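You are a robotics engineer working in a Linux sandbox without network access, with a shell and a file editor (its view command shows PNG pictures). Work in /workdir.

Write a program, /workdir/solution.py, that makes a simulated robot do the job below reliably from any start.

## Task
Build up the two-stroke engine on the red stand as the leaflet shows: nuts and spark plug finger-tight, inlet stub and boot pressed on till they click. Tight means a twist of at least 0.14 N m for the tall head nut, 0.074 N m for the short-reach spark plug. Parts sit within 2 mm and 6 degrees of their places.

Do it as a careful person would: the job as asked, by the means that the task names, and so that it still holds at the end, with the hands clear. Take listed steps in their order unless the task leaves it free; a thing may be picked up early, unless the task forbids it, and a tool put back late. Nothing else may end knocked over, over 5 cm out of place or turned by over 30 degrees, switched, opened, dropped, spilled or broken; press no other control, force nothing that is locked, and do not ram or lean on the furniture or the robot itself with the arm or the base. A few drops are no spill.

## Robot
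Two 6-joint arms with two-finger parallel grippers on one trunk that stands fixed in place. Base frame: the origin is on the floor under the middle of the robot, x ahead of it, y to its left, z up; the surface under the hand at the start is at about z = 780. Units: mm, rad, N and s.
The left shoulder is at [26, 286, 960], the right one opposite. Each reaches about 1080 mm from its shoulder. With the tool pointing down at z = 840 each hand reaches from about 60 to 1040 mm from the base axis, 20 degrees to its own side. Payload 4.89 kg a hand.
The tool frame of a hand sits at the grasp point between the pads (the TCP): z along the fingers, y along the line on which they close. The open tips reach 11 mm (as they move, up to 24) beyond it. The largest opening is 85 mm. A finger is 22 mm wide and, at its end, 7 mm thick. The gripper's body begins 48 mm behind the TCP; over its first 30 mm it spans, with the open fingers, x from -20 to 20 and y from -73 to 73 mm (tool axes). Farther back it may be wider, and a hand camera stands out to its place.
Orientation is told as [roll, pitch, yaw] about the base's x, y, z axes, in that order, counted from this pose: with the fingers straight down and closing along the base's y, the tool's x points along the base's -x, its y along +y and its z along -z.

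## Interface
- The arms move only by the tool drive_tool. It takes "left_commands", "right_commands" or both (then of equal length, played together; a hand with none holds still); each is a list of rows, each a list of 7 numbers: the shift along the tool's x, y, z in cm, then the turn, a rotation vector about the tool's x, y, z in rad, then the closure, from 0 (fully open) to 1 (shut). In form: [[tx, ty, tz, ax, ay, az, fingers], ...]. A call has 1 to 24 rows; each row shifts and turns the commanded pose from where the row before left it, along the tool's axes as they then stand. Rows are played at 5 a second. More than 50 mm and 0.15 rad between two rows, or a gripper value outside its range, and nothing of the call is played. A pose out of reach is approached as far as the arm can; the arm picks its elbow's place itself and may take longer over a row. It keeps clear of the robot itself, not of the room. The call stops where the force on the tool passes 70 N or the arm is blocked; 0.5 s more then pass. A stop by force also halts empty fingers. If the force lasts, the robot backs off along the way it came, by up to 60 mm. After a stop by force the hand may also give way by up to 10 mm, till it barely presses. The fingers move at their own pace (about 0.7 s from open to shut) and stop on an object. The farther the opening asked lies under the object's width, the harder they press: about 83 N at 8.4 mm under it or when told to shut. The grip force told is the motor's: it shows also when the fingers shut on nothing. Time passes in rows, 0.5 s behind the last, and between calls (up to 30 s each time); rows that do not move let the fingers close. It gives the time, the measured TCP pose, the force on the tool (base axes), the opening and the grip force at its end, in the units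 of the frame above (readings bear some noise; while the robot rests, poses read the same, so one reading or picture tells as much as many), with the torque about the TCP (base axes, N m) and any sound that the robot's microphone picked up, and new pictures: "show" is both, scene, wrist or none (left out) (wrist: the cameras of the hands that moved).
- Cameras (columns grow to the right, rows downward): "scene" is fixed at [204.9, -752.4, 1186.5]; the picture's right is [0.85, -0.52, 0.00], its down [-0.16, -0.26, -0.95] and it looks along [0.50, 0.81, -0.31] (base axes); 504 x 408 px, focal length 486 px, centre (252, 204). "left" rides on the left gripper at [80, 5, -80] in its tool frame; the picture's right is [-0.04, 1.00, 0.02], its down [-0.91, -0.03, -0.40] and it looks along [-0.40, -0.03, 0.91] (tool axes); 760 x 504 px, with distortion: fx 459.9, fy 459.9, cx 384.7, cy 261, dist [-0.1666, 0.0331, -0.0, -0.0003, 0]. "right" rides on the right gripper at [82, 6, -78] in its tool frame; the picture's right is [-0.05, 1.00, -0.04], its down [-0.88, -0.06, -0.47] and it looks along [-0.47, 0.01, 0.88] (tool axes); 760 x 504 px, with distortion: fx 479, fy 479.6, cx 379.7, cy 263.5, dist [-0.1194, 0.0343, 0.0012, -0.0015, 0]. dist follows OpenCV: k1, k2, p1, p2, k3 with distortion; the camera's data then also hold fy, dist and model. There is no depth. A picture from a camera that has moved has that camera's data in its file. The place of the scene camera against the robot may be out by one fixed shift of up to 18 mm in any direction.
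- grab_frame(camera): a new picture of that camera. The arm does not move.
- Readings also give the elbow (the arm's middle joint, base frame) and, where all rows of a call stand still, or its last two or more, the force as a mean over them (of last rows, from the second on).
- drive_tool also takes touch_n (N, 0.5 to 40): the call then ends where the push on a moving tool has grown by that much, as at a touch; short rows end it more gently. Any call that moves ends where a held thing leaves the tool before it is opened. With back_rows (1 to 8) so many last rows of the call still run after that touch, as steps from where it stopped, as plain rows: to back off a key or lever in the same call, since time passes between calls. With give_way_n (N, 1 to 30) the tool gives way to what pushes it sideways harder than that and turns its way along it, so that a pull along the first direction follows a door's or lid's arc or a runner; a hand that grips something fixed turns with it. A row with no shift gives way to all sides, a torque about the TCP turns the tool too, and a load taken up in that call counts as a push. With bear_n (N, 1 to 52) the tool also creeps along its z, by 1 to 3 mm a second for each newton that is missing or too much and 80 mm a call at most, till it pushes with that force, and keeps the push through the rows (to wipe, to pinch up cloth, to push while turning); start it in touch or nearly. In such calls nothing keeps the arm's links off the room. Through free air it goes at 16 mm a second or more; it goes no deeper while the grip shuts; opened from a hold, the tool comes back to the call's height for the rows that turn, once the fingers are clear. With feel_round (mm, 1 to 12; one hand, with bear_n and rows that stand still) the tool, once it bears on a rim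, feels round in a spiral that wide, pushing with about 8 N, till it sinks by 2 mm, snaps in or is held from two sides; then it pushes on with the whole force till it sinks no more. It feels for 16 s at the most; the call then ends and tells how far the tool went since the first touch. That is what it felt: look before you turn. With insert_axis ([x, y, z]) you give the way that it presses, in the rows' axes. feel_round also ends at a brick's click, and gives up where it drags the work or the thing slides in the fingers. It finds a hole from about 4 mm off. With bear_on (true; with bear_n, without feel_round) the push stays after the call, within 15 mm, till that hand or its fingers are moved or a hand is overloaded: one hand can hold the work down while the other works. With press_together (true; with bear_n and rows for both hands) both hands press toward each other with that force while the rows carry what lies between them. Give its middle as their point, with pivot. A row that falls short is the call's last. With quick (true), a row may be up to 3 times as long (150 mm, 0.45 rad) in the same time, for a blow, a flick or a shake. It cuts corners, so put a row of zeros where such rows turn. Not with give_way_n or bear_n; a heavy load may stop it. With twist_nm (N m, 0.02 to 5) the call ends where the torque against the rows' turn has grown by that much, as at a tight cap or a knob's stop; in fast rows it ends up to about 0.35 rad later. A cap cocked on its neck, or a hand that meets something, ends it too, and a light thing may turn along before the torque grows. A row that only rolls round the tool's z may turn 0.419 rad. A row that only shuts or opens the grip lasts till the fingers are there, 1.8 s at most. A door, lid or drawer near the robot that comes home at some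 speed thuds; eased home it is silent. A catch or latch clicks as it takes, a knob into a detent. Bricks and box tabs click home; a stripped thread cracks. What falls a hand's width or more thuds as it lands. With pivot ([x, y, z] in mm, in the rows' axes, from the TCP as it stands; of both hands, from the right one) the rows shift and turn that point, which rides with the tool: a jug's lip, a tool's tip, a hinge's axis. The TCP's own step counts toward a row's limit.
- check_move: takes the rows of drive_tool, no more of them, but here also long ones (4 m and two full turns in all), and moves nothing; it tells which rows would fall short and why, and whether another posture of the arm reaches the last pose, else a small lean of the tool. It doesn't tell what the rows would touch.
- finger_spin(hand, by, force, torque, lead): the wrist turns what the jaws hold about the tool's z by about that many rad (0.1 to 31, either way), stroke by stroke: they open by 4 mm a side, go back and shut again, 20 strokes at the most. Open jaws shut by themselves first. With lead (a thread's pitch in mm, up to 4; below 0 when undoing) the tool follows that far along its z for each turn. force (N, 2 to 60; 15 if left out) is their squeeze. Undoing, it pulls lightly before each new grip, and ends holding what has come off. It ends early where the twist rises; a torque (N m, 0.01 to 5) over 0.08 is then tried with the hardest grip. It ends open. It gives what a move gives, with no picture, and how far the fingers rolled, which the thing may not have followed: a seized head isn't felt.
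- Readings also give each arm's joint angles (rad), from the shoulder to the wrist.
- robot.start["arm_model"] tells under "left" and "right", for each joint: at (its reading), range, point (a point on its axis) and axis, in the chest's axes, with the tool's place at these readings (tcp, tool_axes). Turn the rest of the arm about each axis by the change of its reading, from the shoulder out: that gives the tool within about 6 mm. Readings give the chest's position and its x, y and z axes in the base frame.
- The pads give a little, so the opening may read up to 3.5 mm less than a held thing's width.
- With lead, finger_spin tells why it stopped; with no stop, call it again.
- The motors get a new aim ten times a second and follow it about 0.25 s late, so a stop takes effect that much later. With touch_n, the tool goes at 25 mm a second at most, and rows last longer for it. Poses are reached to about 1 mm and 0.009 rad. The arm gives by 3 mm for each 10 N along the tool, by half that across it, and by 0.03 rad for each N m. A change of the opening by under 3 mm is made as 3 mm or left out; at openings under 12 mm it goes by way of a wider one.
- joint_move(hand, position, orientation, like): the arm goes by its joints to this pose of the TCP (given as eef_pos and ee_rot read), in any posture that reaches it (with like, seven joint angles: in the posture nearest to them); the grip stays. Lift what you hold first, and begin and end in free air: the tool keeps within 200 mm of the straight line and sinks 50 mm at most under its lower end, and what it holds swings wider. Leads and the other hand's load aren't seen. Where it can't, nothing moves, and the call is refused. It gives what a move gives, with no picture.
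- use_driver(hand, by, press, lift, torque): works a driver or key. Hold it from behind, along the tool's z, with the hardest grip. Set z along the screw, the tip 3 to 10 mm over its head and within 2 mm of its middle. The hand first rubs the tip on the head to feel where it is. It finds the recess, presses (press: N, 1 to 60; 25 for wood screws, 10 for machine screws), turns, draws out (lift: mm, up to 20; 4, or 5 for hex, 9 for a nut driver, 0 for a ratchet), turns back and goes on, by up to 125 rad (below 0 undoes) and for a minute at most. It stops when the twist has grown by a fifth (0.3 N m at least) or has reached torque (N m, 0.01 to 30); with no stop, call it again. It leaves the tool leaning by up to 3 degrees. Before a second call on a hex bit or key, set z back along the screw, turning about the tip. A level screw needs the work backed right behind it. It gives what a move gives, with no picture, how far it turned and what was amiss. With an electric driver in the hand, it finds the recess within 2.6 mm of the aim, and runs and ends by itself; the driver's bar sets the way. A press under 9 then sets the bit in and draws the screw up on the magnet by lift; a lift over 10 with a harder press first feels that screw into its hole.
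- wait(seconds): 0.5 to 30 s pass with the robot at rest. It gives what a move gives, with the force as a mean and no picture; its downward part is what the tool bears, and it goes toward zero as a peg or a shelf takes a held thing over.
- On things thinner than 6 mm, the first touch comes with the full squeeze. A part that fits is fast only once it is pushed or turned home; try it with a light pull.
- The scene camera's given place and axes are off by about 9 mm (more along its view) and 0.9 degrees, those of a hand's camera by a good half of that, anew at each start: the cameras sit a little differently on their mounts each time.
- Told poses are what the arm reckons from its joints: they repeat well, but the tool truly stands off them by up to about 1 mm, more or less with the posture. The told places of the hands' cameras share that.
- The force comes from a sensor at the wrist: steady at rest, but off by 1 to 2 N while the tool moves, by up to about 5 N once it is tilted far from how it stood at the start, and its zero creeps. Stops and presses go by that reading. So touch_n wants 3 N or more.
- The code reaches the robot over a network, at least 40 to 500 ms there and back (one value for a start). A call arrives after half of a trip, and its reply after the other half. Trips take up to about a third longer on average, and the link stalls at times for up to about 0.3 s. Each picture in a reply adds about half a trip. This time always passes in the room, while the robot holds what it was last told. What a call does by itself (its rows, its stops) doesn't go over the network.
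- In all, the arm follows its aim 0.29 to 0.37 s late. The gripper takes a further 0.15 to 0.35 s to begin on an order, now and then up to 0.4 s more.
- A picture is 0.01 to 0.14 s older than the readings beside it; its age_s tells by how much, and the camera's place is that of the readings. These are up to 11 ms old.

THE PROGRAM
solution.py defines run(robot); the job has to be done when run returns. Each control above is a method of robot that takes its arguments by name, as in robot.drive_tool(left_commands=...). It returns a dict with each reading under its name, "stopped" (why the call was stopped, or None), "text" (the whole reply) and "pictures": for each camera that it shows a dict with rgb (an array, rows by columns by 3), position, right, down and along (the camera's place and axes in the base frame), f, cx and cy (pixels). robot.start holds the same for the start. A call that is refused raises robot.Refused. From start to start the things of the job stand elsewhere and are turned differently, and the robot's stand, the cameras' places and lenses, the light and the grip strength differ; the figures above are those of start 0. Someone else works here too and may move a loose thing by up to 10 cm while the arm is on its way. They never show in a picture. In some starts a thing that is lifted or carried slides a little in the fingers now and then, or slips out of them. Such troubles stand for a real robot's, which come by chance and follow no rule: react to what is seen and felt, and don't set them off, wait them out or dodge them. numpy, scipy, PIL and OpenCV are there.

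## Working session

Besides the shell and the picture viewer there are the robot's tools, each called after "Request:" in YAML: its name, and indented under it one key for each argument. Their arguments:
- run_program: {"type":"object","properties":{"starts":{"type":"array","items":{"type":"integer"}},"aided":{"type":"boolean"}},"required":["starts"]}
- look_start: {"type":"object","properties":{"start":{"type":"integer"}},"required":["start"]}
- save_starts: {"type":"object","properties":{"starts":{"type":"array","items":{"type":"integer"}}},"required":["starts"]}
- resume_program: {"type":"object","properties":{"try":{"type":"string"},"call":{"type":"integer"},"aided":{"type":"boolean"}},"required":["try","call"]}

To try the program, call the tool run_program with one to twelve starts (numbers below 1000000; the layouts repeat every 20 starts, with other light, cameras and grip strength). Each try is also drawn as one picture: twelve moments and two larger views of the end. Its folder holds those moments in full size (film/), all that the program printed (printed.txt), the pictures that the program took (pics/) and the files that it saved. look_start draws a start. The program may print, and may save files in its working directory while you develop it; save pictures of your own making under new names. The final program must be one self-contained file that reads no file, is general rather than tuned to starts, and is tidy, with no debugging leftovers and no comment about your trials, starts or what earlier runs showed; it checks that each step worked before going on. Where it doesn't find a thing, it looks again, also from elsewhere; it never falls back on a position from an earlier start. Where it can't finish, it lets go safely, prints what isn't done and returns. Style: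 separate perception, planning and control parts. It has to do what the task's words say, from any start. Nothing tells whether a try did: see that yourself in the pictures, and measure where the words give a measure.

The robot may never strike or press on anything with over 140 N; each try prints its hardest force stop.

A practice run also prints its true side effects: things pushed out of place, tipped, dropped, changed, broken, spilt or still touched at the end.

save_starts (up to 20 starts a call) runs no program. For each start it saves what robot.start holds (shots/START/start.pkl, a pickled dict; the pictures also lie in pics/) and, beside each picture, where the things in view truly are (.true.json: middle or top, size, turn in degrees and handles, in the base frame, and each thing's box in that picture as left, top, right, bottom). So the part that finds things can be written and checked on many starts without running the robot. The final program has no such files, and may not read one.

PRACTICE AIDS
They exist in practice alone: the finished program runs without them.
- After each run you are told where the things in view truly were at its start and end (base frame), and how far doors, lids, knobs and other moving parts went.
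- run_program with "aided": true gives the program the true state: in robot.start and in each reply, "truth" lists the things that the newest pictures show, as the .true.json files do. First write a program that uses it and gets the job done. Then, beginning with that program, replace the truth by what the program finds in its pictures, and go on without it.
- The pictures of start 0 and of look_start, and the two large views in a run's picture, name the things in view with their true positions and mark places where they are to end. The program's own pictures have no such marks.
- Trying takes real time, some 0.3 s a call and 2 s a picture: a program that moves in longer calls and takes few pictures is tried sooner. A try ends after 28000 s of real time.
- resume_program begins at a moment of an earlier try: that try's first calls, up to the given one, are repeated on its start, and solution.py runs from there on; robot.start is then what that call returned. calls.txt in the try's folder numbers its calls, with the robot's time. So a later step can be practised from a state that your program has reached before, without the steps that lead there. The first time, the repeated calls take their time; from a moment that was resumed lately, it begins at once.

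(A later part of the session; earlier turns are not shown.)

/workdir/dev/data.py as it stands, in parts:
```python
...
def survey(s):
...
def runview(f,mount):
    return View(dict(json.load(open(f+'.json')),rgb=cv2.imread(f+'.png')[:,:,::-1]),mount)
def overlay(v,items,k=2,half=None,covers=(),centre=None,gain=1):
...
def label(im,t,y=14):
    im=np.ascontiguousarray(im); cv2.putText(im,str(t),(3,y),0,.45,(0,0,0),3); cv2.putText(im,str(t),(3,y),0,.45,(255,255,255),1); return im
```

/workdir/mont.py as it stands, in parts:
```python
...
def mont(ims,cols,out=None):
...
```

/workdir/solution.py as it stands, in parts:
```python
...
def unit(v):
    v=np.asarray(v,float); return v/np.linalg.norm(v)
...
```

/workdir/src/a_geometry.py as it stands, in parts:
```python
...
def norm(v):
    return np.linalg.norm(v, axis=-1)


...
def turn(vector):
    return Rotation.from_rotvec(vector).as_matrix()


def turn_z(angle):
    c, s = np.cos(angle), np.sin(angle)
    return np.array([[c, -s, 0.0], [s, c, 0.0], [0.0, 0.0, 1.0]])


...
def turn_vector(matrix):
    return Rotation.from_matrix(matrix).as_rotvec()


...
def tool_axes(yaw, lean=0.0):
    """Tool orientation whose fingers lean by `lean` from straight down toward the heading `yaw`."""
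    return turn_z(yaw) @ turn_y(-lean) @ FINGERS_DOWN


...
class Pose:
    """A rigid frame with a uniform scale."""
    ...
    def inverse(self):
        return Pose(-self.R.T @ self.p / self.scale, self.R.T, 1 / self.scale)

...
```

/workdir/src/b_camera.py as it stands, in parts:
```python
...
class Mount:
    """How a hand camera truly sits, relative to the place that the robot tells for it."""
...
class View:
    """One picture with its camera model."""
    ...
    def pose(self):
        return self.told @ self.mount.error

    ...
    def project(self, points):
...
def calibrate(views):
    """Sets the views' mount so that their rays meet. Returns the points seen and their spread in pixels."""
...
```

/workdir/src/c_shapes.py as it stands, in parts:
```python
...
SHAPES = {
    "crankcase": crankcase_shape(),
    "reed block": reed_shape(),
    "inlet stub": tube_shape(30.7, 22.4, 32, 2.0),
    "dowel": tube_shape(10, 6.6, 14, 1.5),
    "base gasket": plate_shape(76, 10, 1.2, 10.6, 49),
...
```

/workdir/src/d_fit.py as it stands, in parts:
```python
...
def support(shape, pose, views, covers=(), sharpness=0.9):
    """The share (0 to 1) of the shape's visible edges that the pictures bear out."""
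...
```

View /workdir/start0/pics/000_scene.png

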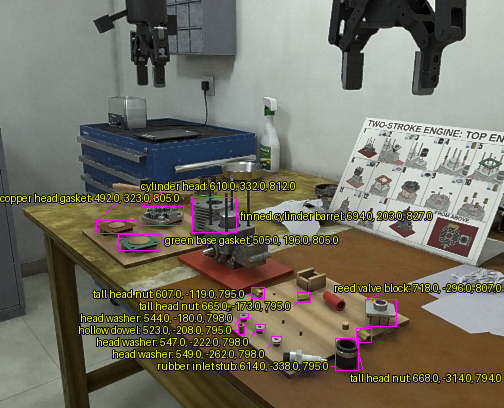

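```bash
cd /workdir && cat dev/e3.py && python3 -c "
import pickle,pprint
s=pickle.load(open('shots/0/start.pkl','rb'))
print(s.keys())
pprint.pprint(s['arm_model'],width=200)
L=pickle.load(open('runs/005_start0/log.pkl','rb'))
for t in L['truth']: print(t)
print(L['log'][0]['read'])
"; ls runs/005_start0/pics | head -80 | tr '\n' ' '
```

```text
def run(robot):
    L=H(robot,'left');R=H(robot,'right')
    tilt=lambda a: rv([0,-a,0])
    T=robot.start['truth']; log=[]
    get=lambda n:[np.array(t['centre']) for t in T if t['name'].startswith(n)]
    def view(h,tag,t,dist,yaw,lean):
        if lean is None:
            a=h.cR@unit([0,-0.12,1]); lean=np.arctan2(-a[0],a[2])
        Rm=rz(yaw)@tilt(lean)@R0
        c=np.asarray(t,float)-Rm@h.cR@unit([0,-0.12,1])*dist
        h.drive(h.rows(c-Rm@h.cp,Rm)+[[0,0,0,0,0,0,h.g]]*2)
        p=h.snap(); p={k:v for k,v in p.items() if k!='rgb'}
        log.append(dict(tag=tag,side=h.side,cam=p,read={k:v for k,v in h.last.items() if k.startswith(h.side+'_')},target=t))
    g,c,hd,b=get('green')[0],get('copper')[0],get('cylinder head')[0],get('finned')[0]
    u=unit((hd-c)*[1,1,0]);v=np.cross([0,0,1],u)
    sm=np.mean(get('tall')+get('head washer')+get('reed')+get('rubber')+get('hollow'),0)+u*20
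    lb=(g+c+hd+b)/4
    eng=(lb+sm)/2; eng[2]=880
    view(L,'over',[580,220,780],600,0,None)
    view(R,'over',[580,-240,780],600,0,None)
    for yaw,lean in ((0,None),(-1.4,0),(0,0.75),(0,-0.1),(1.4,0)):
        view(R,'board',sm,380,yaw,lean)
    for yaw,lean in ((1.0,0.8),(0,None)):
        view(R,'engine',eng,290,yaw,lean)
    R.go([sm[0],sm[1],1080],down(0))
    for n in ('reed','rubber','hollow','tall'):
        for p in get(n):
            if np.linalg.norm((p-eng)[:2])>170: view(R,n,p,170,0,None)
            else: view(R,n,p,260,0,None)
    R.go([sm[0],sm[1]-50,1000],down(0))
    R.go([500,-400,1100],down(0))
    for yaw,lean in ((0,None),(1.4,0),(0,0.75),(-1.4,0)):
        view(L,'board',lb,340,yaw,lean)
    for yaw,lean in ((-1.0,0.8),(0,None),(0,-0.1)):
        view(L,'engine',eng,290,yaw,lean)
    pickle.dump(dict(log=log,truth=T),open('log.pkl','wb'))
dict_keys(['stopped', 'text', 'time_s', 'left_eef_pos', 'left_ee_rot', 'left_force', 'left_wrist_torque', 'left_width', 'left_finger_force', 'left_joint angles', 'left_elbow', 'right_eef_pos', 'right_ee_rot', 'right_force', 'right_wrist_torque', 'right_width', 'right_finger_force', 'right_joint angles', 'right_elbow', 'chest position', 'chest axes', 'pictures', 'arm_model'])
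{'left': {'at': [0.24784, 0.07941, 0.00017, 1.49261, 1.57237, 1.56992, 0.24662],
          'axis': [[0.0, 0.0, -1.0], [0.2453, 0.9694, 0.0], [0.0, 0.0, 0.0], [0.2453, 0.9694, 0.0], [-0.2453, -0.9694, 0.0], [0.9695, -0.2453, 0.0004], [-0.0002, 0.0009, 1.0]],
          'point': [[60.0, 420.0, 0.0], [26.1, 286.2, 0.0], [26.1, 286.2, 0.0], [91.0, 404.9, 423.7], [471.0, 308.8, 423.2], [439.8, 185.7, 423.2], [536.8, 161.1, 323.2]],
          'range': [[-2.96706, 2.96706], [-1.65806, 1.95477], [0.0, 0.0], [0.03491, 2.86234], [-1.15192, 4.76475], [-2.96706, 2.96706], [-3.05433, 3.05433]],
          'slides': [False, False, False, False, False, False, False],
          'tcp': [536.8, 160.9, 181.2],
          'tool_axes': [[-1.0, 0.0011, -0.0002], [0.0011, 1.0, -0.0009], [0.0002, -0.0009, -1.0]]},
 'right': {'at': [-0.26302, -0.01204, 0.0, 1.53833, 1.52594, 1.57132, -0.26354],
           'axis': [[0.0, 0.0, 1.0], [0.26, 0.9656, 0.0], [0.0, 0.0, 0.0], [0.26, 0.9656, 0.0], [-0.26, -0.9656, 0.0], [-0.9656, 0.26, 0.0004], [-0.0005, -0.0005, -1.0]],
           'point': [[60.0, -420.0, 0.0], [95.9, -286.7, 0.0], [95.9, -286.7, 0.0], [56.9, -411.9, 425.0], [435.0, -513.7, 442.4], [468.0, -391.1, 442.4], [564.5, -417.1, 342.4]],
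           'range': [[-2.96706, 2.96706], [-1.65806, 1.95477], [0.0, 0.0], [0.03491, 2.86234], [-1.15192, 4.76475], [-2.96706, 2.96706], [-3.05433, 3.05433]],
           'slides': [False, False, False, False, False, False, False],
           'tcp': [564.5, -417.2, 200.3],
           'tool_axes': [[-1.0, -0.0006, 0.0005], [-0.0006, 1.0, -0.0005], [-0.0005, -0.0005, -1.0]]}}
{'name': 'reed valve block', 'centre': [718.0, -296.0, 807.0], 'size': [38.0, 43.0, 38.0], 'yaw': 49.0, 'tilt': 0, 'foot_top_z': [788.0, 826.0]}
{'name': 'green base gasket', 'centre': [505.0, 196.0, 805.0], 'size': [72.0, 72.0, 1.0], 'yaw': -84.0, 'tilt': 0, 'foot_top_z': [804.0, 806.0]}
{'name': 'finned cylinder barrel', 'centre': [694.0, 203.0, 827.0], 'size': [79.0, 92.0, 75.0], 'yaw': 115.0, 'tilt': 0, 'foot_top_z': [790.0, 864.0]}
{'name': 'copper head gasket', 'centre': [492.0, 323.0, 805.0], 'size': [72.0, 72.0, 1.0], 'yaw': -73.0, 'tilt': 0, 'foot_top_z': [805.0, 805.0]}
{'name': 'cylinder head', 'centre': [610.0, 332.0, 812.0], 'size': [79.0, 79.0, 23.0], 'yaw': -160.0, 'tilt': 0, 'foot_top_z': [800.0, 823.0]}
{'name': 'hollow dowel', 'centre': [523.0, -208.0, 795.0], 'size': [9.0, 9.0, 13.0], 'yaw': -127.0, 'tilt': 0, 'foot_top_z': [788.0, 802.0]}
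{'name': 'head washer', 'centre': [541.0, -138.0, 798.0], 'size': [14.0, 14.0, 2.0], 'yaw': 108.0, 'tilt': 0, 'foot_top_z': [797.0, 798.0]}
{'name': 'hollow dowel', 'centre': [731.0, -113.0, 795.0], 'size': [9.0, 9.0, 13.0], 'yaw': -176.0, 'tilt': 0, 'foot_top_z': [788.0, 802.0]}
{'name': 'head washer', 'centre': [544.0, -180.0, 798.0], 'size': [14.0, 14.0, 2.0], 'yaw': 67.0, 'tilt': 0, 'foot_top_z': [797.0, 798.0]}
{'name': 'head washer', 'centre': [547.0, -222.0, 798.0], 'size': [14.0, 14.0, 2.0], 'yaw': 98.0, 'tilt': 0, 'foot_top_z': [797.0, 798.0]}
{'name': 'head washer', 'centre': [549.0, -262.0, 798.0], 'size': [14.0, 14.0, 2.0], 'yaw': 91.0, 'tilt': 0, 'foot_top_z': [797.0, 798.0]}
{'name': 'rubber inlet stub', 'centre': [614.0, -338.0, 795.0], 'size': [29.0, 29.0, 30.0], 'yaw': 27.0, 'tilt': 0, 'foot_top_z': [780.0, 810.0]}
{'name': 'tall head nut', 'centre': [668.0, -314.0, 794.0], 'size': [13.0, 13.0, 19.0], 'yaw': -6.0, 'tilt': 95, 'foot_top_z': [785.0, 804.0]}
{'name': 'tall head nut', 'centre': [607.0, -119.0, 795.0], 'size': [13.0, 13.0, 19.0], 'yaw': -170.0, 'tilt': 93, 'foot_top_z': [785.0, 804.0]}
{'name': 'tall head nut', 'centre': [754.0, -249.0, 795.0], 'size': [13.0, 13.0, 19.0], 'yaw': -152.0, 'tilt': 93, 'foot_top_z': [785.0, 804.0]}
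{'name': 'tall head nut', 'centre': [665.0, -173.0, 795.0], 'size': [13.0, 13.0, 19.0], 'yaw': -114.0, 'tilt': 93, 'foot_top_z': [785.0, 804.0]}
{'left_eef_pos': [346.7, 230.0, 1224.9], 'left_ee_rot': [-0.003, -0.295, -0.002], 'left_force': [0.2, -1.0, -0.2], 'left_mean force': [-0.68, -0.62, -0.44], 'left_wrist_torque': [0.14, -0.01, 0.01], 'left_width': 85.3, 'left_finger_force': 0.0, 'left_joint angles': [0.234, -0.543, 0.0, 1.845, 1.59, 1.635, 0.223], 'left_elbow': [-154.9, 464.0, 1323.9]}
000_left.json 000_left.png 000_right.json 000_right.png 000_scene.json 000_scene.png 002_left.json 002_left.png 004_right.json 004_right.png 007_right.json 007_right.png 009_right.json 009_right.png 012_right.json 012_right.png 014_right.json 014_right.png 017_right.json 017_right.png 019_right.json 019_right.png 022_right.json 022_right.png 025_right.json 025_right.png 028_right.json 028_right.png 030_right.json 030_right.png 032_right.json 032_right.png 035_right.json 035_right.png 037_right.json 037_right.png 039_right.json 039_right.png 042_right.json 042_right.png 047_left.json 047_left.png 049_left.json 049_left.png 052_left.json 052_left.png 054_left.json 054_left.png 057_left.json 057_left.png 059_left.json 059_left.png 061_left.json 061_left.png 
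```

```bash
cd /workdir && cat mont.py && python3 -c "
import cv2,numpy as np
a=[cv2.imread('runs/005_start0/pics/%s.png'%n) for n in ('012_right','019_right')]
cv2.imwrite('v/a.png',np.hstack(a))"
```

```text
import sys,cv2,numpy as np
def mont(ims,cols,out=None):
    h=max(i.shape[0] for i in ims);w=max(i.shape[1] for i in ims)
    rows=(len(ims)+cols-1)//cols
    M=np.zeros((rows*h,cols*w,3),np.uint8)
    for k,i in enumerate(ims):
        if i.ndim==2:i=np.dstack([i]*3)
        M[k//cols*h:k//cols*h+i.shape[0],k%cols*w:k%cols*w+i.shape[1]]=i
    if out: cv2.imwrite(out,M)
    return M
if __name__=='__main__':
    mont([cv2.imread(f) for f in sys.argv[3:]],int(sys.argv[2]),sys.argv[1])
```

View /workdir/v/a.png

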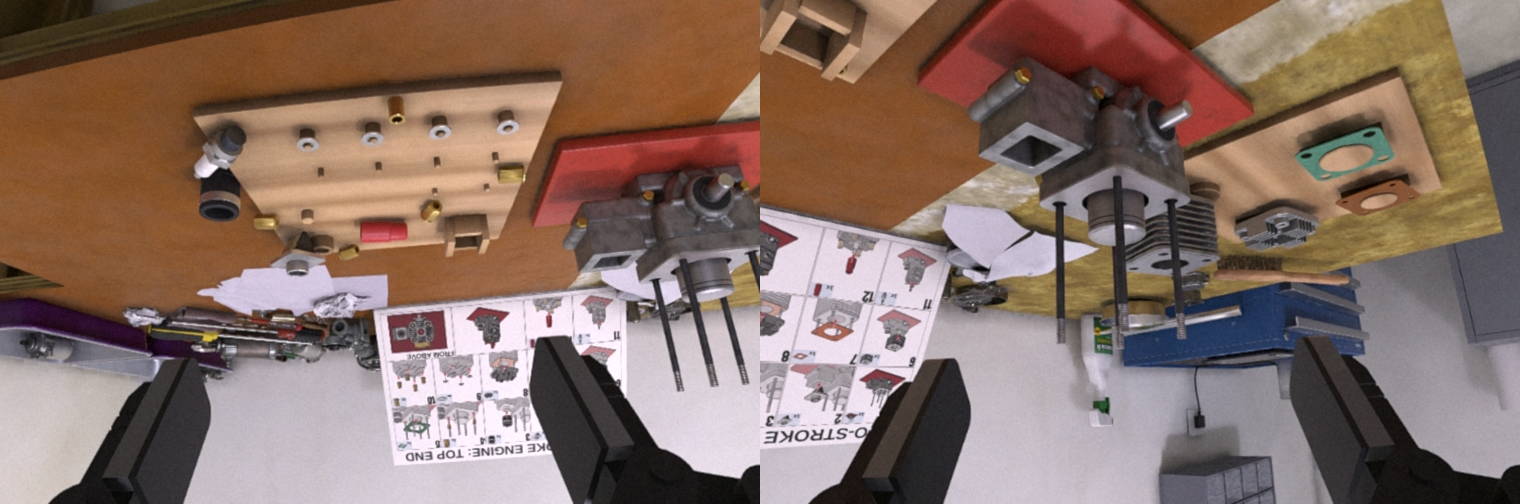

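```bash
cd /workdir && cat > dev/t3.py <<'E'
from data import *
V,T=survey(0)
for v in V[:9]:
    print(v.tag,v.side,'tool z',v.tool.axis,'cam-tcp',v.pose.p-v.tool.p,'along',v.pose.axis,'rot',v.read[v.side+'_ee_rot'],v.read[v.side+'_joint angles'])
print(tool_axes(0,0.75))
E
cd dev && python3 t3.py; cat ../runs/005_start0/calls.txt | head -8; python3 -c "
import pickle
s=pickle.load(open('/workdir/shots/0/start.pkl','rb')); print(s['text'][:3000])"
```

```text
over left tool z [ 0.29 -0.   -0.96] cam-tcp [-99.27   7.81  39.91] along [ 0.65 -0.03 -0.76] rot [-0.003, -0.295, -0.002] [0.234, -0.543, 0.0, 1.845, 1.59, 1.635, 0.223]
over right tool z [ 0.36 -0.   -0.93] cam-tcp [-107.39    2.95   47.86] along [ 0.76  0.01 -0.65] rot [-0.003, -0.368, 0.005] [0.195, -0.813, 0.0, 2.082, 1.63, 1.642, 0.176]
board right tool z [ 0.37 -0.   -0.93] cam-tcp [-107.67    3.67   47.02] along [ 0.76  0.01 -0.65] rot [0.0, -0.377, -0.007] [0.162, -0.211, 0.0, 2.18, 2.342, 1.632, 0.157]
board right tool z [ 0. -0. -1.] cam-tcp [-11.79  82.3   83.31] along [ 0.1  -0.46 -0.88] rot [0.002, -0.002, -1.396] [0.215, 0.267, 0.0, 1.443, 1.712, 1.573, 1.609]
board right tool z [ 0.68  0.   -0.73] cam-tcp [-117.2     2.12    4.45] along [ 0.95  0.02 -0.32] rot [0.0, -0.751, 0.005] [0.265, -0.22, 0.0, 2.676, 3.189, 1.747, 0.192]
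board right tool z [-0.1   0.   -0.99] cam-tcp [-73.64   2.83  91.27] along [ 0.38  0.02 -0.93] rot [0.003, 0.103, -0.004] [0.094, 0.246, 0.0, 1.438, 1.581, 1.557, 0.096]
board right tool z [-0. -0. -1.] cam-tcp [-17.02 -80.99  83.41] along [ 0.06  0.47 -0.88] rot [0.004, 0.002, 1.4] [0.021, 0.241, 0.0, 1.477, 1.714, 1.573, -1.377]
engine right tool z [ 0.39  0.6  -0.7 ] cam-tcp [-65.58 -97.43  -1.  ] along [ 0.51  0.82 -0.28] rot [-0.004, -0.798, 1.005] [0.068, 0.051, 0.0, 2.281, 2.882, 0.96, -0.757]
engine right tool z [ 0.37 -0.   -0.93] cam-tcp [-107.77    3.98   47.02] along [ 0.76  0.01 -0.64] rot [-0.002, -0.379, -0.003] [0.63, 0.202, 0.0, 1.707, 2.218, 1.794, 0.6]
[[-0.73  0.    0.68]
 [ 0.    1.    0.  ]
 [-0.68  0.   -0.73]]
1 2.1 s drive_tool
2 2.2 s grab_frame
3 4.9 s drive_tool
4 5.0 s grab_frame
5 7.4 s drive_tool
6 7.4 s grab_frame
7 10.8 s drive_tool
8 10.8 s grab_frame
time_s: 0.0
left_eef_pos: [536.9, 161.0, 1141.1]
left_ee_rot: [0.0, 0.0, -0.002]
left_force: [-0.2, -0.1, 0.1]
left_wrist_torque: [0.01, -0.04, -0.01]
left_width: 85.3
left_finger_force: 0.0
left_joint angles: [0.248, 0.079, 0.0, 1.492, 1.573, 1.571, 0.246]
left_elbow: [90.9, 404.8, 1384.1]
right_eef_pos: [564.5, -417.0, 1160.1]
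right_ee_rot: [0.0, 0.0, 0.0]
right_force: [0.0, -0.2, 0.0]
right_wrist_torque: [0.02, -0.01, 0.0]
right_width: 85.3
right_finger_force: 0.1
right_joint angles: [-0.264, -0.012, 0.0, 1.538, 1.525, 1.571, -0.264]
right_elbow: [57.1, -412.0, 1385.0]
chest position: [0.0, 0.0, 960.1]
chest axes: [[1.0, 0.0001, 0.0], [-0.0001, 1.0, 0.0], [0.0, 0.0, 1.0]]
```

```bash
cd /workdir && cat runs/005_start0/pics/012_right.json && cat > dev/t3.py <<'E'
from data import *
V,T=survey(0)
C=[v.tool.inverse()@v.told for v in V if v.side=='right']
np.set_printoptions(precision=4)
print(np.std([c.p for c in C],0),np.std([turn_vector(c.R@C[0].R.T) for c in C],0))
# leaflet: homography to start 0's picture
sift=cv2.SIFT_create(3000,contrastThreshold=0.02)
fs=sorted(glob.glob('/workdir/runs/00[1-4]_start0/pics/*.png')); print(len(fs))
mont([label(cv2.resize(cv2.imread(f),(190,126)),f[14:17]+f[-14:-4]) for f in fs[:40]],8,'/workdir/v/a.png')
E
cd dev && python3 t3.py
```

```text
{"position": [299.2, -225.1, 961.6], "right": [0.0023, 0.9979, 0.0657], "down": [0.3228, -0.0629, 0.9444], "along": [0.9465, 0.0189, -0.3223], "f": 479.0, "cx": 379.7, "cy": 263.5, "fy": 479.6, "dist": [-0.1194, 0.0343, 0.0012, -0.0015, 0], "model": "radial", "age_s": 0.11}[0.1371 0.2369 0.1416] [0.0007 0.0006 0.0006]
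37
```

View /workdir/v/a.png

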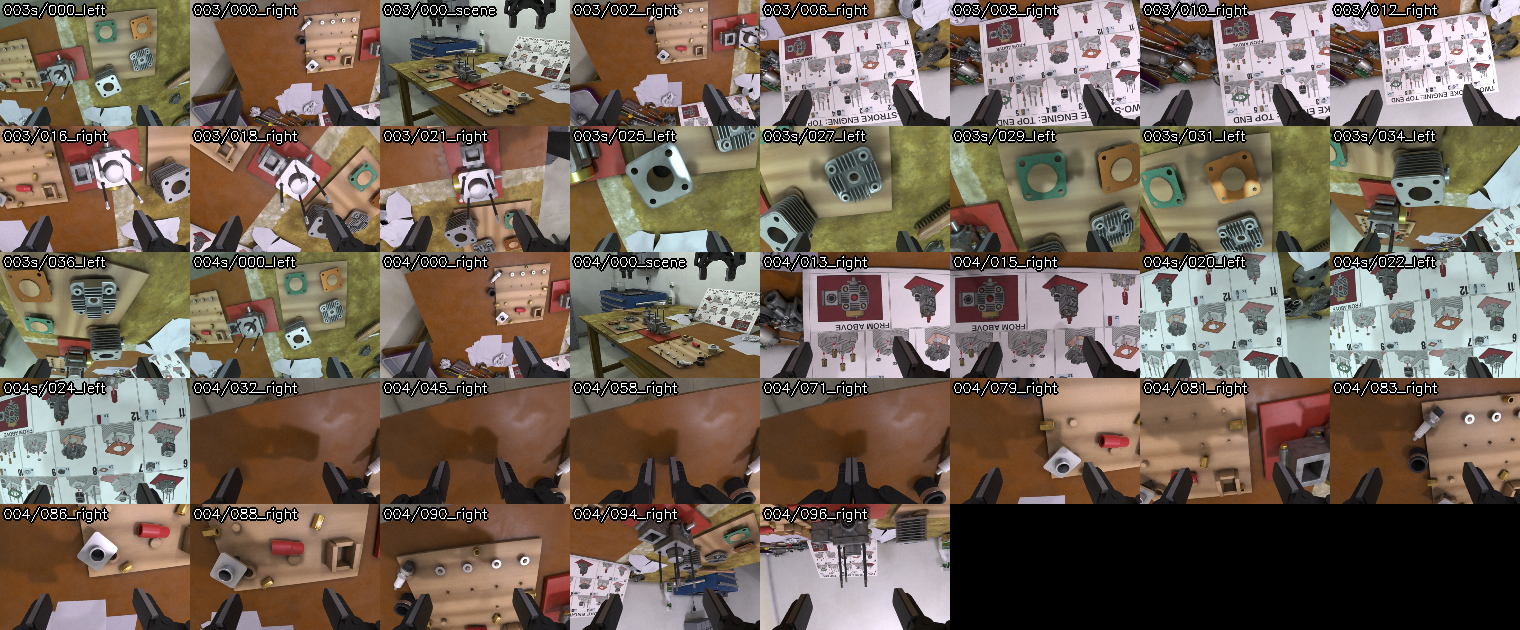

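```bash
cd /workdir && cat > dev/t3.py <<'E'
from data import *
ref=cv2.imread('/workdir/runs/003_start0/pics/012_right.png')
g=cv2.cvtColor(ref,cv2.COLOR_BGR2GRAY)
quad=np.float32([[690,350],[225,432],[208,128],[585,80]])
mask=np.zeros(g.shape,np.uint8); cv2.fillPoly(mask,[quad.astype(np.int32)],255)
P=cv2.getPerspectiveTransform(quad,np.float32([[0,0],[300,0],[300,210],[0,210]]))
sift=cv2.SIFT_create(3000,contrastThreshold=0.02)
k0,d0=sift.detectAndCompute(g,mask)
out=[]
for s in range(20):
    V,T=survey(s); best=(0,None)
    for v in V:
        if v.tag not in('over','board','engine'): continue
        k,d=sift.detectAndCompute(cv2.cvtColor(v.rgb,cv2.COLOR_RGB2GRAY),None)
        m=[a for a,b in cv2.BFMatcher().knnMatch(d0,d,k=2) if a.distance<.8*b.distance]
        if len(m)<10: continue
        H,inl=cv2.findHomography(np.float32([k[a.trainIdx].pt for a in m]),np.float32([k0[a.queryIdx].pt for a in m]),cv2.RANSAC,6)
        if H is not None and inl.sum()>best[0]: best=(inl.sum(),cv2.warpPerspective(v.rgb[:,:,::-1],P@H,(300,210)))
    out.append(label(best[1],s) if best[0] else np.zeros((210,300,3),np.uint8))
mont(out,5,'/workdir/v/a.png')
E
cd dev && python3 t3.py
```

```text
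(no output)
```

View /workdir/v/a.png

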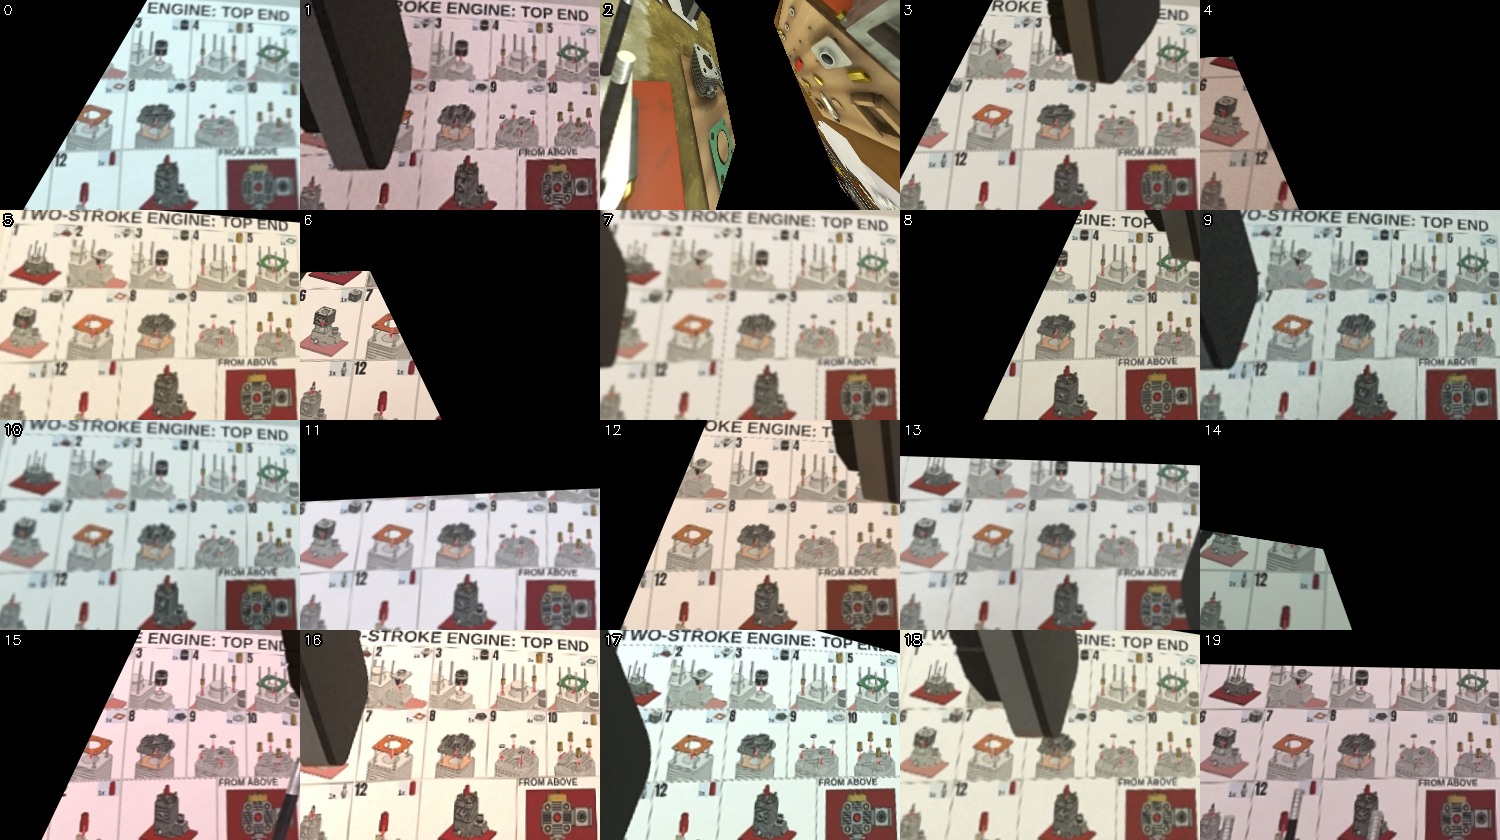

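```bash
cd /workdir && cat > src/g_arm.py <<'E'
# =====================================================================================
# Control: one arm
# =====================================================================================

class Arm:
    def __init__(self, robot, side):
        self.robot, self.side = robot, side
        self.mount = Mount()
        self.reply = robot.start
        self.asked_width = min(self.width, OPEN)

    def reading(self, name):
        return np.array(self.reply[f"{self.side}_{name}"], float)

    @property
    def pose(self):
        return Pose(self.reading("eef_pos"), Rotation.from_euler("xyz", self.reading("ee_rot")).as_matrix() @ FINGERS_DOWN)

    @property
    def width(self):
        return float(self.reading("width"))

    def rows(self, start, goal, step=45.0, angle=0.14):
        """Rows that carry the tool along a straight line."""
        spin, shift = turn_vector(start.R.T @ goal.R), goal.p - start.p
        count = int(np.ceil(max(norm(shift) / step, norm(spin) / angle, 1)))
        return [[*((start.R @ turn(spin * k / count)).T @ shift / count / 10), *(spin / count), self.closure]
                for k in range(count)]

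    @property
    def closure(self):
        return 1 - self.asked_width / OPEN

    def still(self, count):
        return [[0.0] * 6 + [self.closure]] * count

    def drive(self, rows, **options):
        """Plays the rows. Returns why they were stopped, or None."""
        for first in range(0, len(rows), 24):
            commands = np.array(rows[first:first + 24], float).tolist()
            self.reply = self.robot.drive_tool(**{f"{self.side}_commands": commands}, **options)
            if self.reply["stopped"]:
                break
        return self.reply["stopped"]

    def move(self, *goals, step=45.0, rest=1, **options):
        rows, at = [], self.pose
        for goal in goals:
            rows += self.rows(at, goal, step) + self.still(rest)
            at = goal
        return self.drive(rows, **options)

    def grip(self, width):
        self.asked_width = float(np.clip(width, 0, OPEN))
        self.drive(self.still(1))

    def picture(self):
        view = View(self.robot.grab_frame(camera=self.side)["pictures"][self.side], self.mount)
        mask_hand(view, self.pose, self.width)
        return view


E
cat >> src/c_shapes.py <<'E'
OPEN = 85.0


def tip_reach(width):
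    """How far the fingertips stand out beyond the TCP at this opening."""
    return np.interp(width, [0, 8, 15, 30, 50, 70, 85], [23.8, 24.2, 24.2, 23.4, 20.7, 16.2, 10.6])


def finger_boxes(width):
    """The finger on the tool's +y side, as boxes of (half width, y from, y to, z from, z to)."""
    face, tip = width / 2, tip_reach(width)
    return [(11, face, face + 7.5, tip - 38, tip), (8, face + 7, face + 14, tip - 38, tip - 4),
            (14, face + 3, face + 31, tip - 62, tip - 38), (20, 0, face + 31, -78, -48)]


def mask_hand(view, tool, width):
    """Marks the part of the picture that the fingers cover."""
    for half, near, far, back, tip in finger_boxes(width)[:3]:
        corners = np.array([(x, y, z) for x in (-half, half) for y in (near, far) for z in (back, tip)])
        for side in (1, -1):
            pixels = view.project(tool(corners * [1, side, 1]))
            cv2.fillConvexPoly(view.free, cv2.convexHull(pixels.round().astype(np.int32)), 0)
    view.free = cv2.erode(view.free, np.ones((7, 7)))


E
cat > dev/dbg.py <<'E'

# ---- development helpers
import pickle, json
np.set_printoptions(precision=2,suppress=True,linewidth=200)
LOG=[]
def show(a,t='',full=False):
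    L=a.reply;d=a.side
    print(t,L['time_s'],L[d+'_eef_pos'],L[d+'_ee_rot'],'F',L[d+'_force'],'T',L[d+'_wrist_torque'],'w',L[d+'_width'],L[d+'_finger_force'],L['stopped'])
    if full: print('   TEXT',' | '.join(l for l in L['text'].split('\n') if not l.startswith(('left','right','chest','time_s'))))
def pp(t,p): print(t,p.p,'yaw %.2f tilt %.2f s %.4f'%(np.degrees(p.yaw),np.degrees(p.tilt),p.scale))
def snap(a,tag='',**kw):
    v=a.picture(); v.tool=a.pose
    LOG.append(dict(tag=tag,side=a.side,tool=(a.pose.p,a.pose.R),width=a.width,**kw)); pickle.dump(LOG,open('log.pkl','wb'))
    a.cam=a.pose.inverse()@v.pose
    return v
def look(a,target,yaw,lean,dist,tag=''):
    R=tool_axes(yaw,lean)
    a.move(Pose(np.array(target,float)-R@a.cam(unit([0,-0.15,1])*dist),R),rest=2)
    return snap(a,tag)
def arms(robot):
    out=[]
    for s in ('left','right'):
        a=Arm(robot,s)
        pic=(robot.start.get('pictures') or {}).get(s)
        if pic is None: snap(a,'init')
        else: a.cam=a.pose.inverse()@View(pic,a.mount).pose
        out.append(a)
    return out
E
cat > dev/x1.py <<'E'
def run(robot):
    L,R=arms(robot)
    L.move(Pose(np.array([450,330,1100.]),tool_axes(0)))
    t=[640,-170,790]
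    V=[look(R,t,y,l,d,'cal') for y,l,d in ((0,-0.45,420),(-1.4,-0.1,360),(0,0.2,360),(0,-0.9,360),(1.4,-0.1,360))]
    e=[645,15,890]
    E=[look(R,e,y,l,d,'eng') for y,l,d in ((1.4,0.1,310),(0.7,-0.4,310),(0,0.1,310))]
    pts,res=calibrate(V+E); print('cal R',R.mount.error.p.tolist(),turn_vector(R.mount.error.R).tolist(),res,np.median(pts[:,2]))
    g=Pose(np.array([645,25,780.]),turn_z(np.radians(-87)),0.944)
    best=max((fit(SHAPES['crankcase'],Pose(g.p,turn_z(a)@g.R,g.scale),E,size=0.02,reaches=(10,8,6,4,3,2,2)) for a in (-.2,-.1,0,.1,.2)),key=lambda p:support(SHAPES['crankcase'],p,E))
    pp('engine R',best); print(support(SHAPES['crankcase'],best,E))
    R.move(Pose(np.array([560,-300,1000.]),tool_axes(0)))
    show(R,'a')
    for k in range(4):
        R.drive([[0.03,0,0,0,0,0,0]]); show(R,'x-0.3')
    for k in range(4):
        R.drive([[0,0.03,0,0,0,0,0]]); show(R,'y+0.3')
    for k in range(3):
        R.drive([[0,-0.1,0,0,0,0,0]]); show(R,'y-1')
    for k in range(3):
        R.drive([[0,0,0.05,0,0,0,0]]); show(R,'z-.5')
    R.drive(R.still(3)); show(R,'still')
    t=[590,250,790]
    V=[look(L,t,y,l,d,'cal') for y,l,d in ((0,-0.45,420),(1.4,-0.1,360),(0,0.2,360),(0,-0.9,360),(-1.4,-0.1,360))]
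    E=[look(L,e,y,l,d,'eng') for y,l,d in ((-1.4,0.1,310),(-0.7,-0.4,310),(0,0.1,310))]
    pts,res=calibrate(V+E); print('cal L',L.mount.error.p.tolist(),turn_vector(L.mount.error.R).tolist(),res,np.median(pts[:,2]))
    best=fit(SHAPES['crankcase'],best,E,size=0.02); pp('engine L',best); print(support(SHAPES['crankcase'],best,E))
E
cat > mk.sh <<'E'
#!/bin/bash
# mk.sh            -> the final program;  mk.sh dev/x.py ... -> library + helpers + experiment
cd /workdir
if [ $# = 0 ]; then cat src/*.py > solution.py; else cat src/*.py dev/dbg.py "$@" > solution.py; fi
python3 -m py_compile solution.py
E
chmod +x mk.sh; ./mk.sh dev/x1.py
```

```text
(no output)
```

Request:
run_program:
  starts: [0]
  aided: true

```text
start 0: the program ran to its end; ended at 64 s after 49 calls; force stops 0; side effects: none; picture: runs/008_start0/film.png
truly, at the start (base frame, mm): reed valve block middle [718.0, -296.0, 807.0], turned 49.0 degrees; green base gasket middle [505.0, 196.0, 805.0], turned -84.0 degrees; finned cylinder barrel middle [694.0, 203.0, 827.0], turned 115.0 degrees; copper head gasket middle [492.0, 323.0, 805.0], turned -73.0 degrees; cylinder head middle [610.0, 332.0, 812.0], turned -160.0 degrees; hollow dowel middle [523.0, -208.0, 795.0], turned -127.0 degrees; head washer middle [541.0, -138.0, 798.0], turned 108.0 degrees; hollow dowel middle [731.0, -113.0, 795.0], turned -176.0 degrees; head washer middle [544.0, -180.0, 798.0], turned 67.0 degrees; head washer middle [547.0, -222.0, 798.0], turned 98.0 degrees; head washer middle [549.0, -262.0, 798.0], turned 91.0 degrees; rubber inlet stub middle [614.0, -338.0, 795.0], turned 27.0 degrees; tall head nut middle [668.0, -314.0, 794.0], turned -6.0 degrees; tall head nut middle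 [607.0, -119.0, 795.0], turned -170.0 degrees; tall head nut middle [754.0, -249.0, 795.0], turned -152.0 degrees; tall head nut middle [665.0, -173.0, 795.0], turned -114.0 degrees
truly, at the end (base frame, mm): reed valve block middle [718.0, -296.0, 807.0], turned 49.0 degrees; green base gasket middle [505.0, 196.0, 805.0], turned -84.0 degrees; finned cylinder barrel middle [694.0, 203.0, 827.0], turned 115.0 degrees; copper head gasket middle [492.0, 323.0, 805.0], turned -73.0 degrees; cylinder head middle [610.0, 332.0, 812.0], turned -160.0 degrees; hollow dowel middle [523.0, -208.0, 795.0], turned -127.0 degrees; head washer middle [541.0, -138.0, 798.0], turned 108.0 degrees; hollow dowel middle [731.0, -113.0, 795.0], turned -176.0 degrees; head washer middle [544.0, -180.0, 798.0], turned 67.0 degrees; head washer middle [547.0, -222.0, 798.0], turned 98.0 degrees; head washer middle [549.0, -262.0, 798.0], turned 91.0 degrees; rubber inlet stub middle [614.0, -338.0, 795.0], turned 27.0 degrees; tall head nut middle [668.0, -314.0, 794.0], turned -6.0 degrees; tall head nut middle [607.0, -119.0, 795.0], turned -170.0 degrees; tall head nut middle [754.0, -249.0, 795.0], turned -152.0 degrees; tall head nut middle [665.0, -173.0, 795.0], turned -114.0 degrees
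cal R [-2.1361107270183055, 2.8756876199765897, -7.142780119609207] [0.0016675062024495428, -0.0007109020096692447, -0.004117616318392493] 0.3170354190899607 782.7783948971422
engine R [639.26  26.46 783.04] yaw -76.04 tilt 0.00 s 0.9274
0.21996399697177602
a 28.3 [560.2, -300.8, 1000.9] [-0.002, -0.002, 0.002] F [-0.5, 0.5, 0.0] T [-0.08, -0.06, 0.01] w 85.3 0.0 None
x-0.3 29.2 [560.3, -300.5, 1000.8] [-0.003, -0.002, 0.002] F [-0.5, 0.9, 0.5] T [-0.12, -0.07, 0.02] w 85.3 0.0 None
x-0.3 30.1 [560.3, -300.5, 1000.8] [-0.003, -0.002, 0.002] F [-0.4, 0.6, 0.4] T [-0.09, -0.04, 0.01] w 85.3 0.0 None
x-0.3 31.0 [559.3, -299.9, 1001.0] [-0.003, -0.002, 0.004] F [-0.6, 0.8, 0.2] T [-0.12, -0.07, 0.01] w 85.3 0.1 None
x-0.3 32.0 [559.4, -300.0, 1001.0] [-0.003, -0.002, 0.004] F [-0.5, 0.3, 0.4] T [-0.05, -0.06, 0.01] w 85.3 0.0 None
y+0.3 32.9 [559.4, -300.0, 1001.0] [-0.003, -0.002, 0.004] F [-0.3, 0.6, 0.4] T [-0.09, -0.03, 0.01] w 85.3 0.1 None
y+0.3 33.8 [559.4, -300.0, 1001.0] [-0.003, -0.002, 0.004] F [-0.5, 0.5, 0.3] T [-0.08, -0.05, 0.01] w 85.3 0.1 None
y+0.3 34.7 [559.4, -300.0, 1001.0] [-0.003, -0.002, 0.004] F [-0.3, 0.4, 0.2] T [-0.06, -0.03, 0.01] w 85.3 0.1 None
y+0.3 35.6 [559.0, -299.0, 1000.6] [-0.003, -0.002, 0.002] F [-0.4, -0.1, 0.4] T [0.0, -0.04, 0.02] w 85.3 0.0 None
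y-1 36.5 [559.4, -300.3, 1000.8] [-0.003, -0.002, 0.004] F [-0.6, 0.0, 0.2] T [0.01, -0.07, 0.02] w 85.3 0.0 None
y-1 37.5 [558.9, -301.1, 1000.6] [-0.003, -0.002, 0.004] F [0.0, 0.1, 0.4] T [-0.01, 0.02, 0.01] w 85.3 0.1 None
y-1 38.4 [559.1, -302.2, 1000.6] [-0.003, -0.002, 0.002] F [0.0, 0.3, 0.1] T [-0.03, 0.01, 0.01] w 85.3 0.0 None
z-.5 39.3 [559.1, -302.1, 1000.6] [-0.003, -0.002, 0.004] F [0.0, 0.2, 0.0] T [-0.02, 0.01, 0.01] w 85.3 0.1 None
z-.5 40.2 [558.9, -302.2, 999.6] [-0.003, -0.002, 0.004] F [0.2, 0.3, 0.4] T [-0.03, 0.05, 0.01] w 85.3 0.1 None
z-.5 41.1 [558.9, -302.2, 999.6] [-0.003, -0.002, 0.004] F [-0.3, 0.4, 0.2] T [-0.05, -0.02, 0.01] w 85.3 0.1 None
still 42.4 [559.0, -302.2, 999.6] [-0.003, -0.002, 0.004] F [-0.1, 0.1, 0.2] T [-0.01, 0.0, 0.0] w 85.3 0.1 None
cal L [3.4973709441818213, -7.4580491118749075, 10.053030710338223] [0.006437710888624254, 0.002906037513713502, 0.005641509294436832] 0.31746818000710414 780.188228231078
engine L [640.48  27.56 778.95] yaw -77.01 tilt 0.00 s 0.9519
0.15746002191457317
```

```bash
cd /workdir && cat >> dev/data.py <<'E'
def loadrun(d,cal=None,skip=3):
    d=glob.glob(f'/workdir/runs/{d}')[0]
    L=pickle.load(open(d+'/log.pkl','rb')); fs=sorted(f for f in glob.glob(d+'/pics/*.png') if 'scene' not in f and '/000_' not in f)
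    fs.sort(key=lambda f:int(os.path.basename(f).split('_')[0]))
    M={'left':Mount(),'right':Mount()}; out=[]
    for k,(p,r) in (cal or {}).items(): M[k].error=Pose(np.array(p),turn(r))
    for e,f in zip(L,fs):
        assert e['side'] in f
        v=runview(f[:-4],M[e['side']]); v.tag=e['tag']; v.side=e['side']; v.tool=Pose(*e['tool']); v.width=e['width']; v.e=e; v.file=f
        mask_hand(v,v.tool,v.width); out.append(v)
    return out
CAL0={'right':([-2.136, 2.876, -7.143],[0.001668, -0.000711, -0.004118]),'left':([3.497, -7.458, 10.053],[0.006438, 0.002906, 0.005642])}
E
cat > dev/t3.py <<'E'
from data import *
V=loadrun('008_start0',CAL0)
g=Pose(np.array([640,27,780.]),turn_z(np.radians(-76.5)),0.944)
ims=[]
for v in [V[0],V[5],V[6],V[13]]:
    im=overlay(v,[('crankcase',g)],1); im[cv2.morphologyEx(v.free,cv2.MORPH_GRADIENT,np.ones((2,2)))>0]=(255,255,0); ims.append(im)
mont(ims,2,'/workdir/v/a.png')
E
cd dev && python3 t3.py
```

```text
(no output)
```

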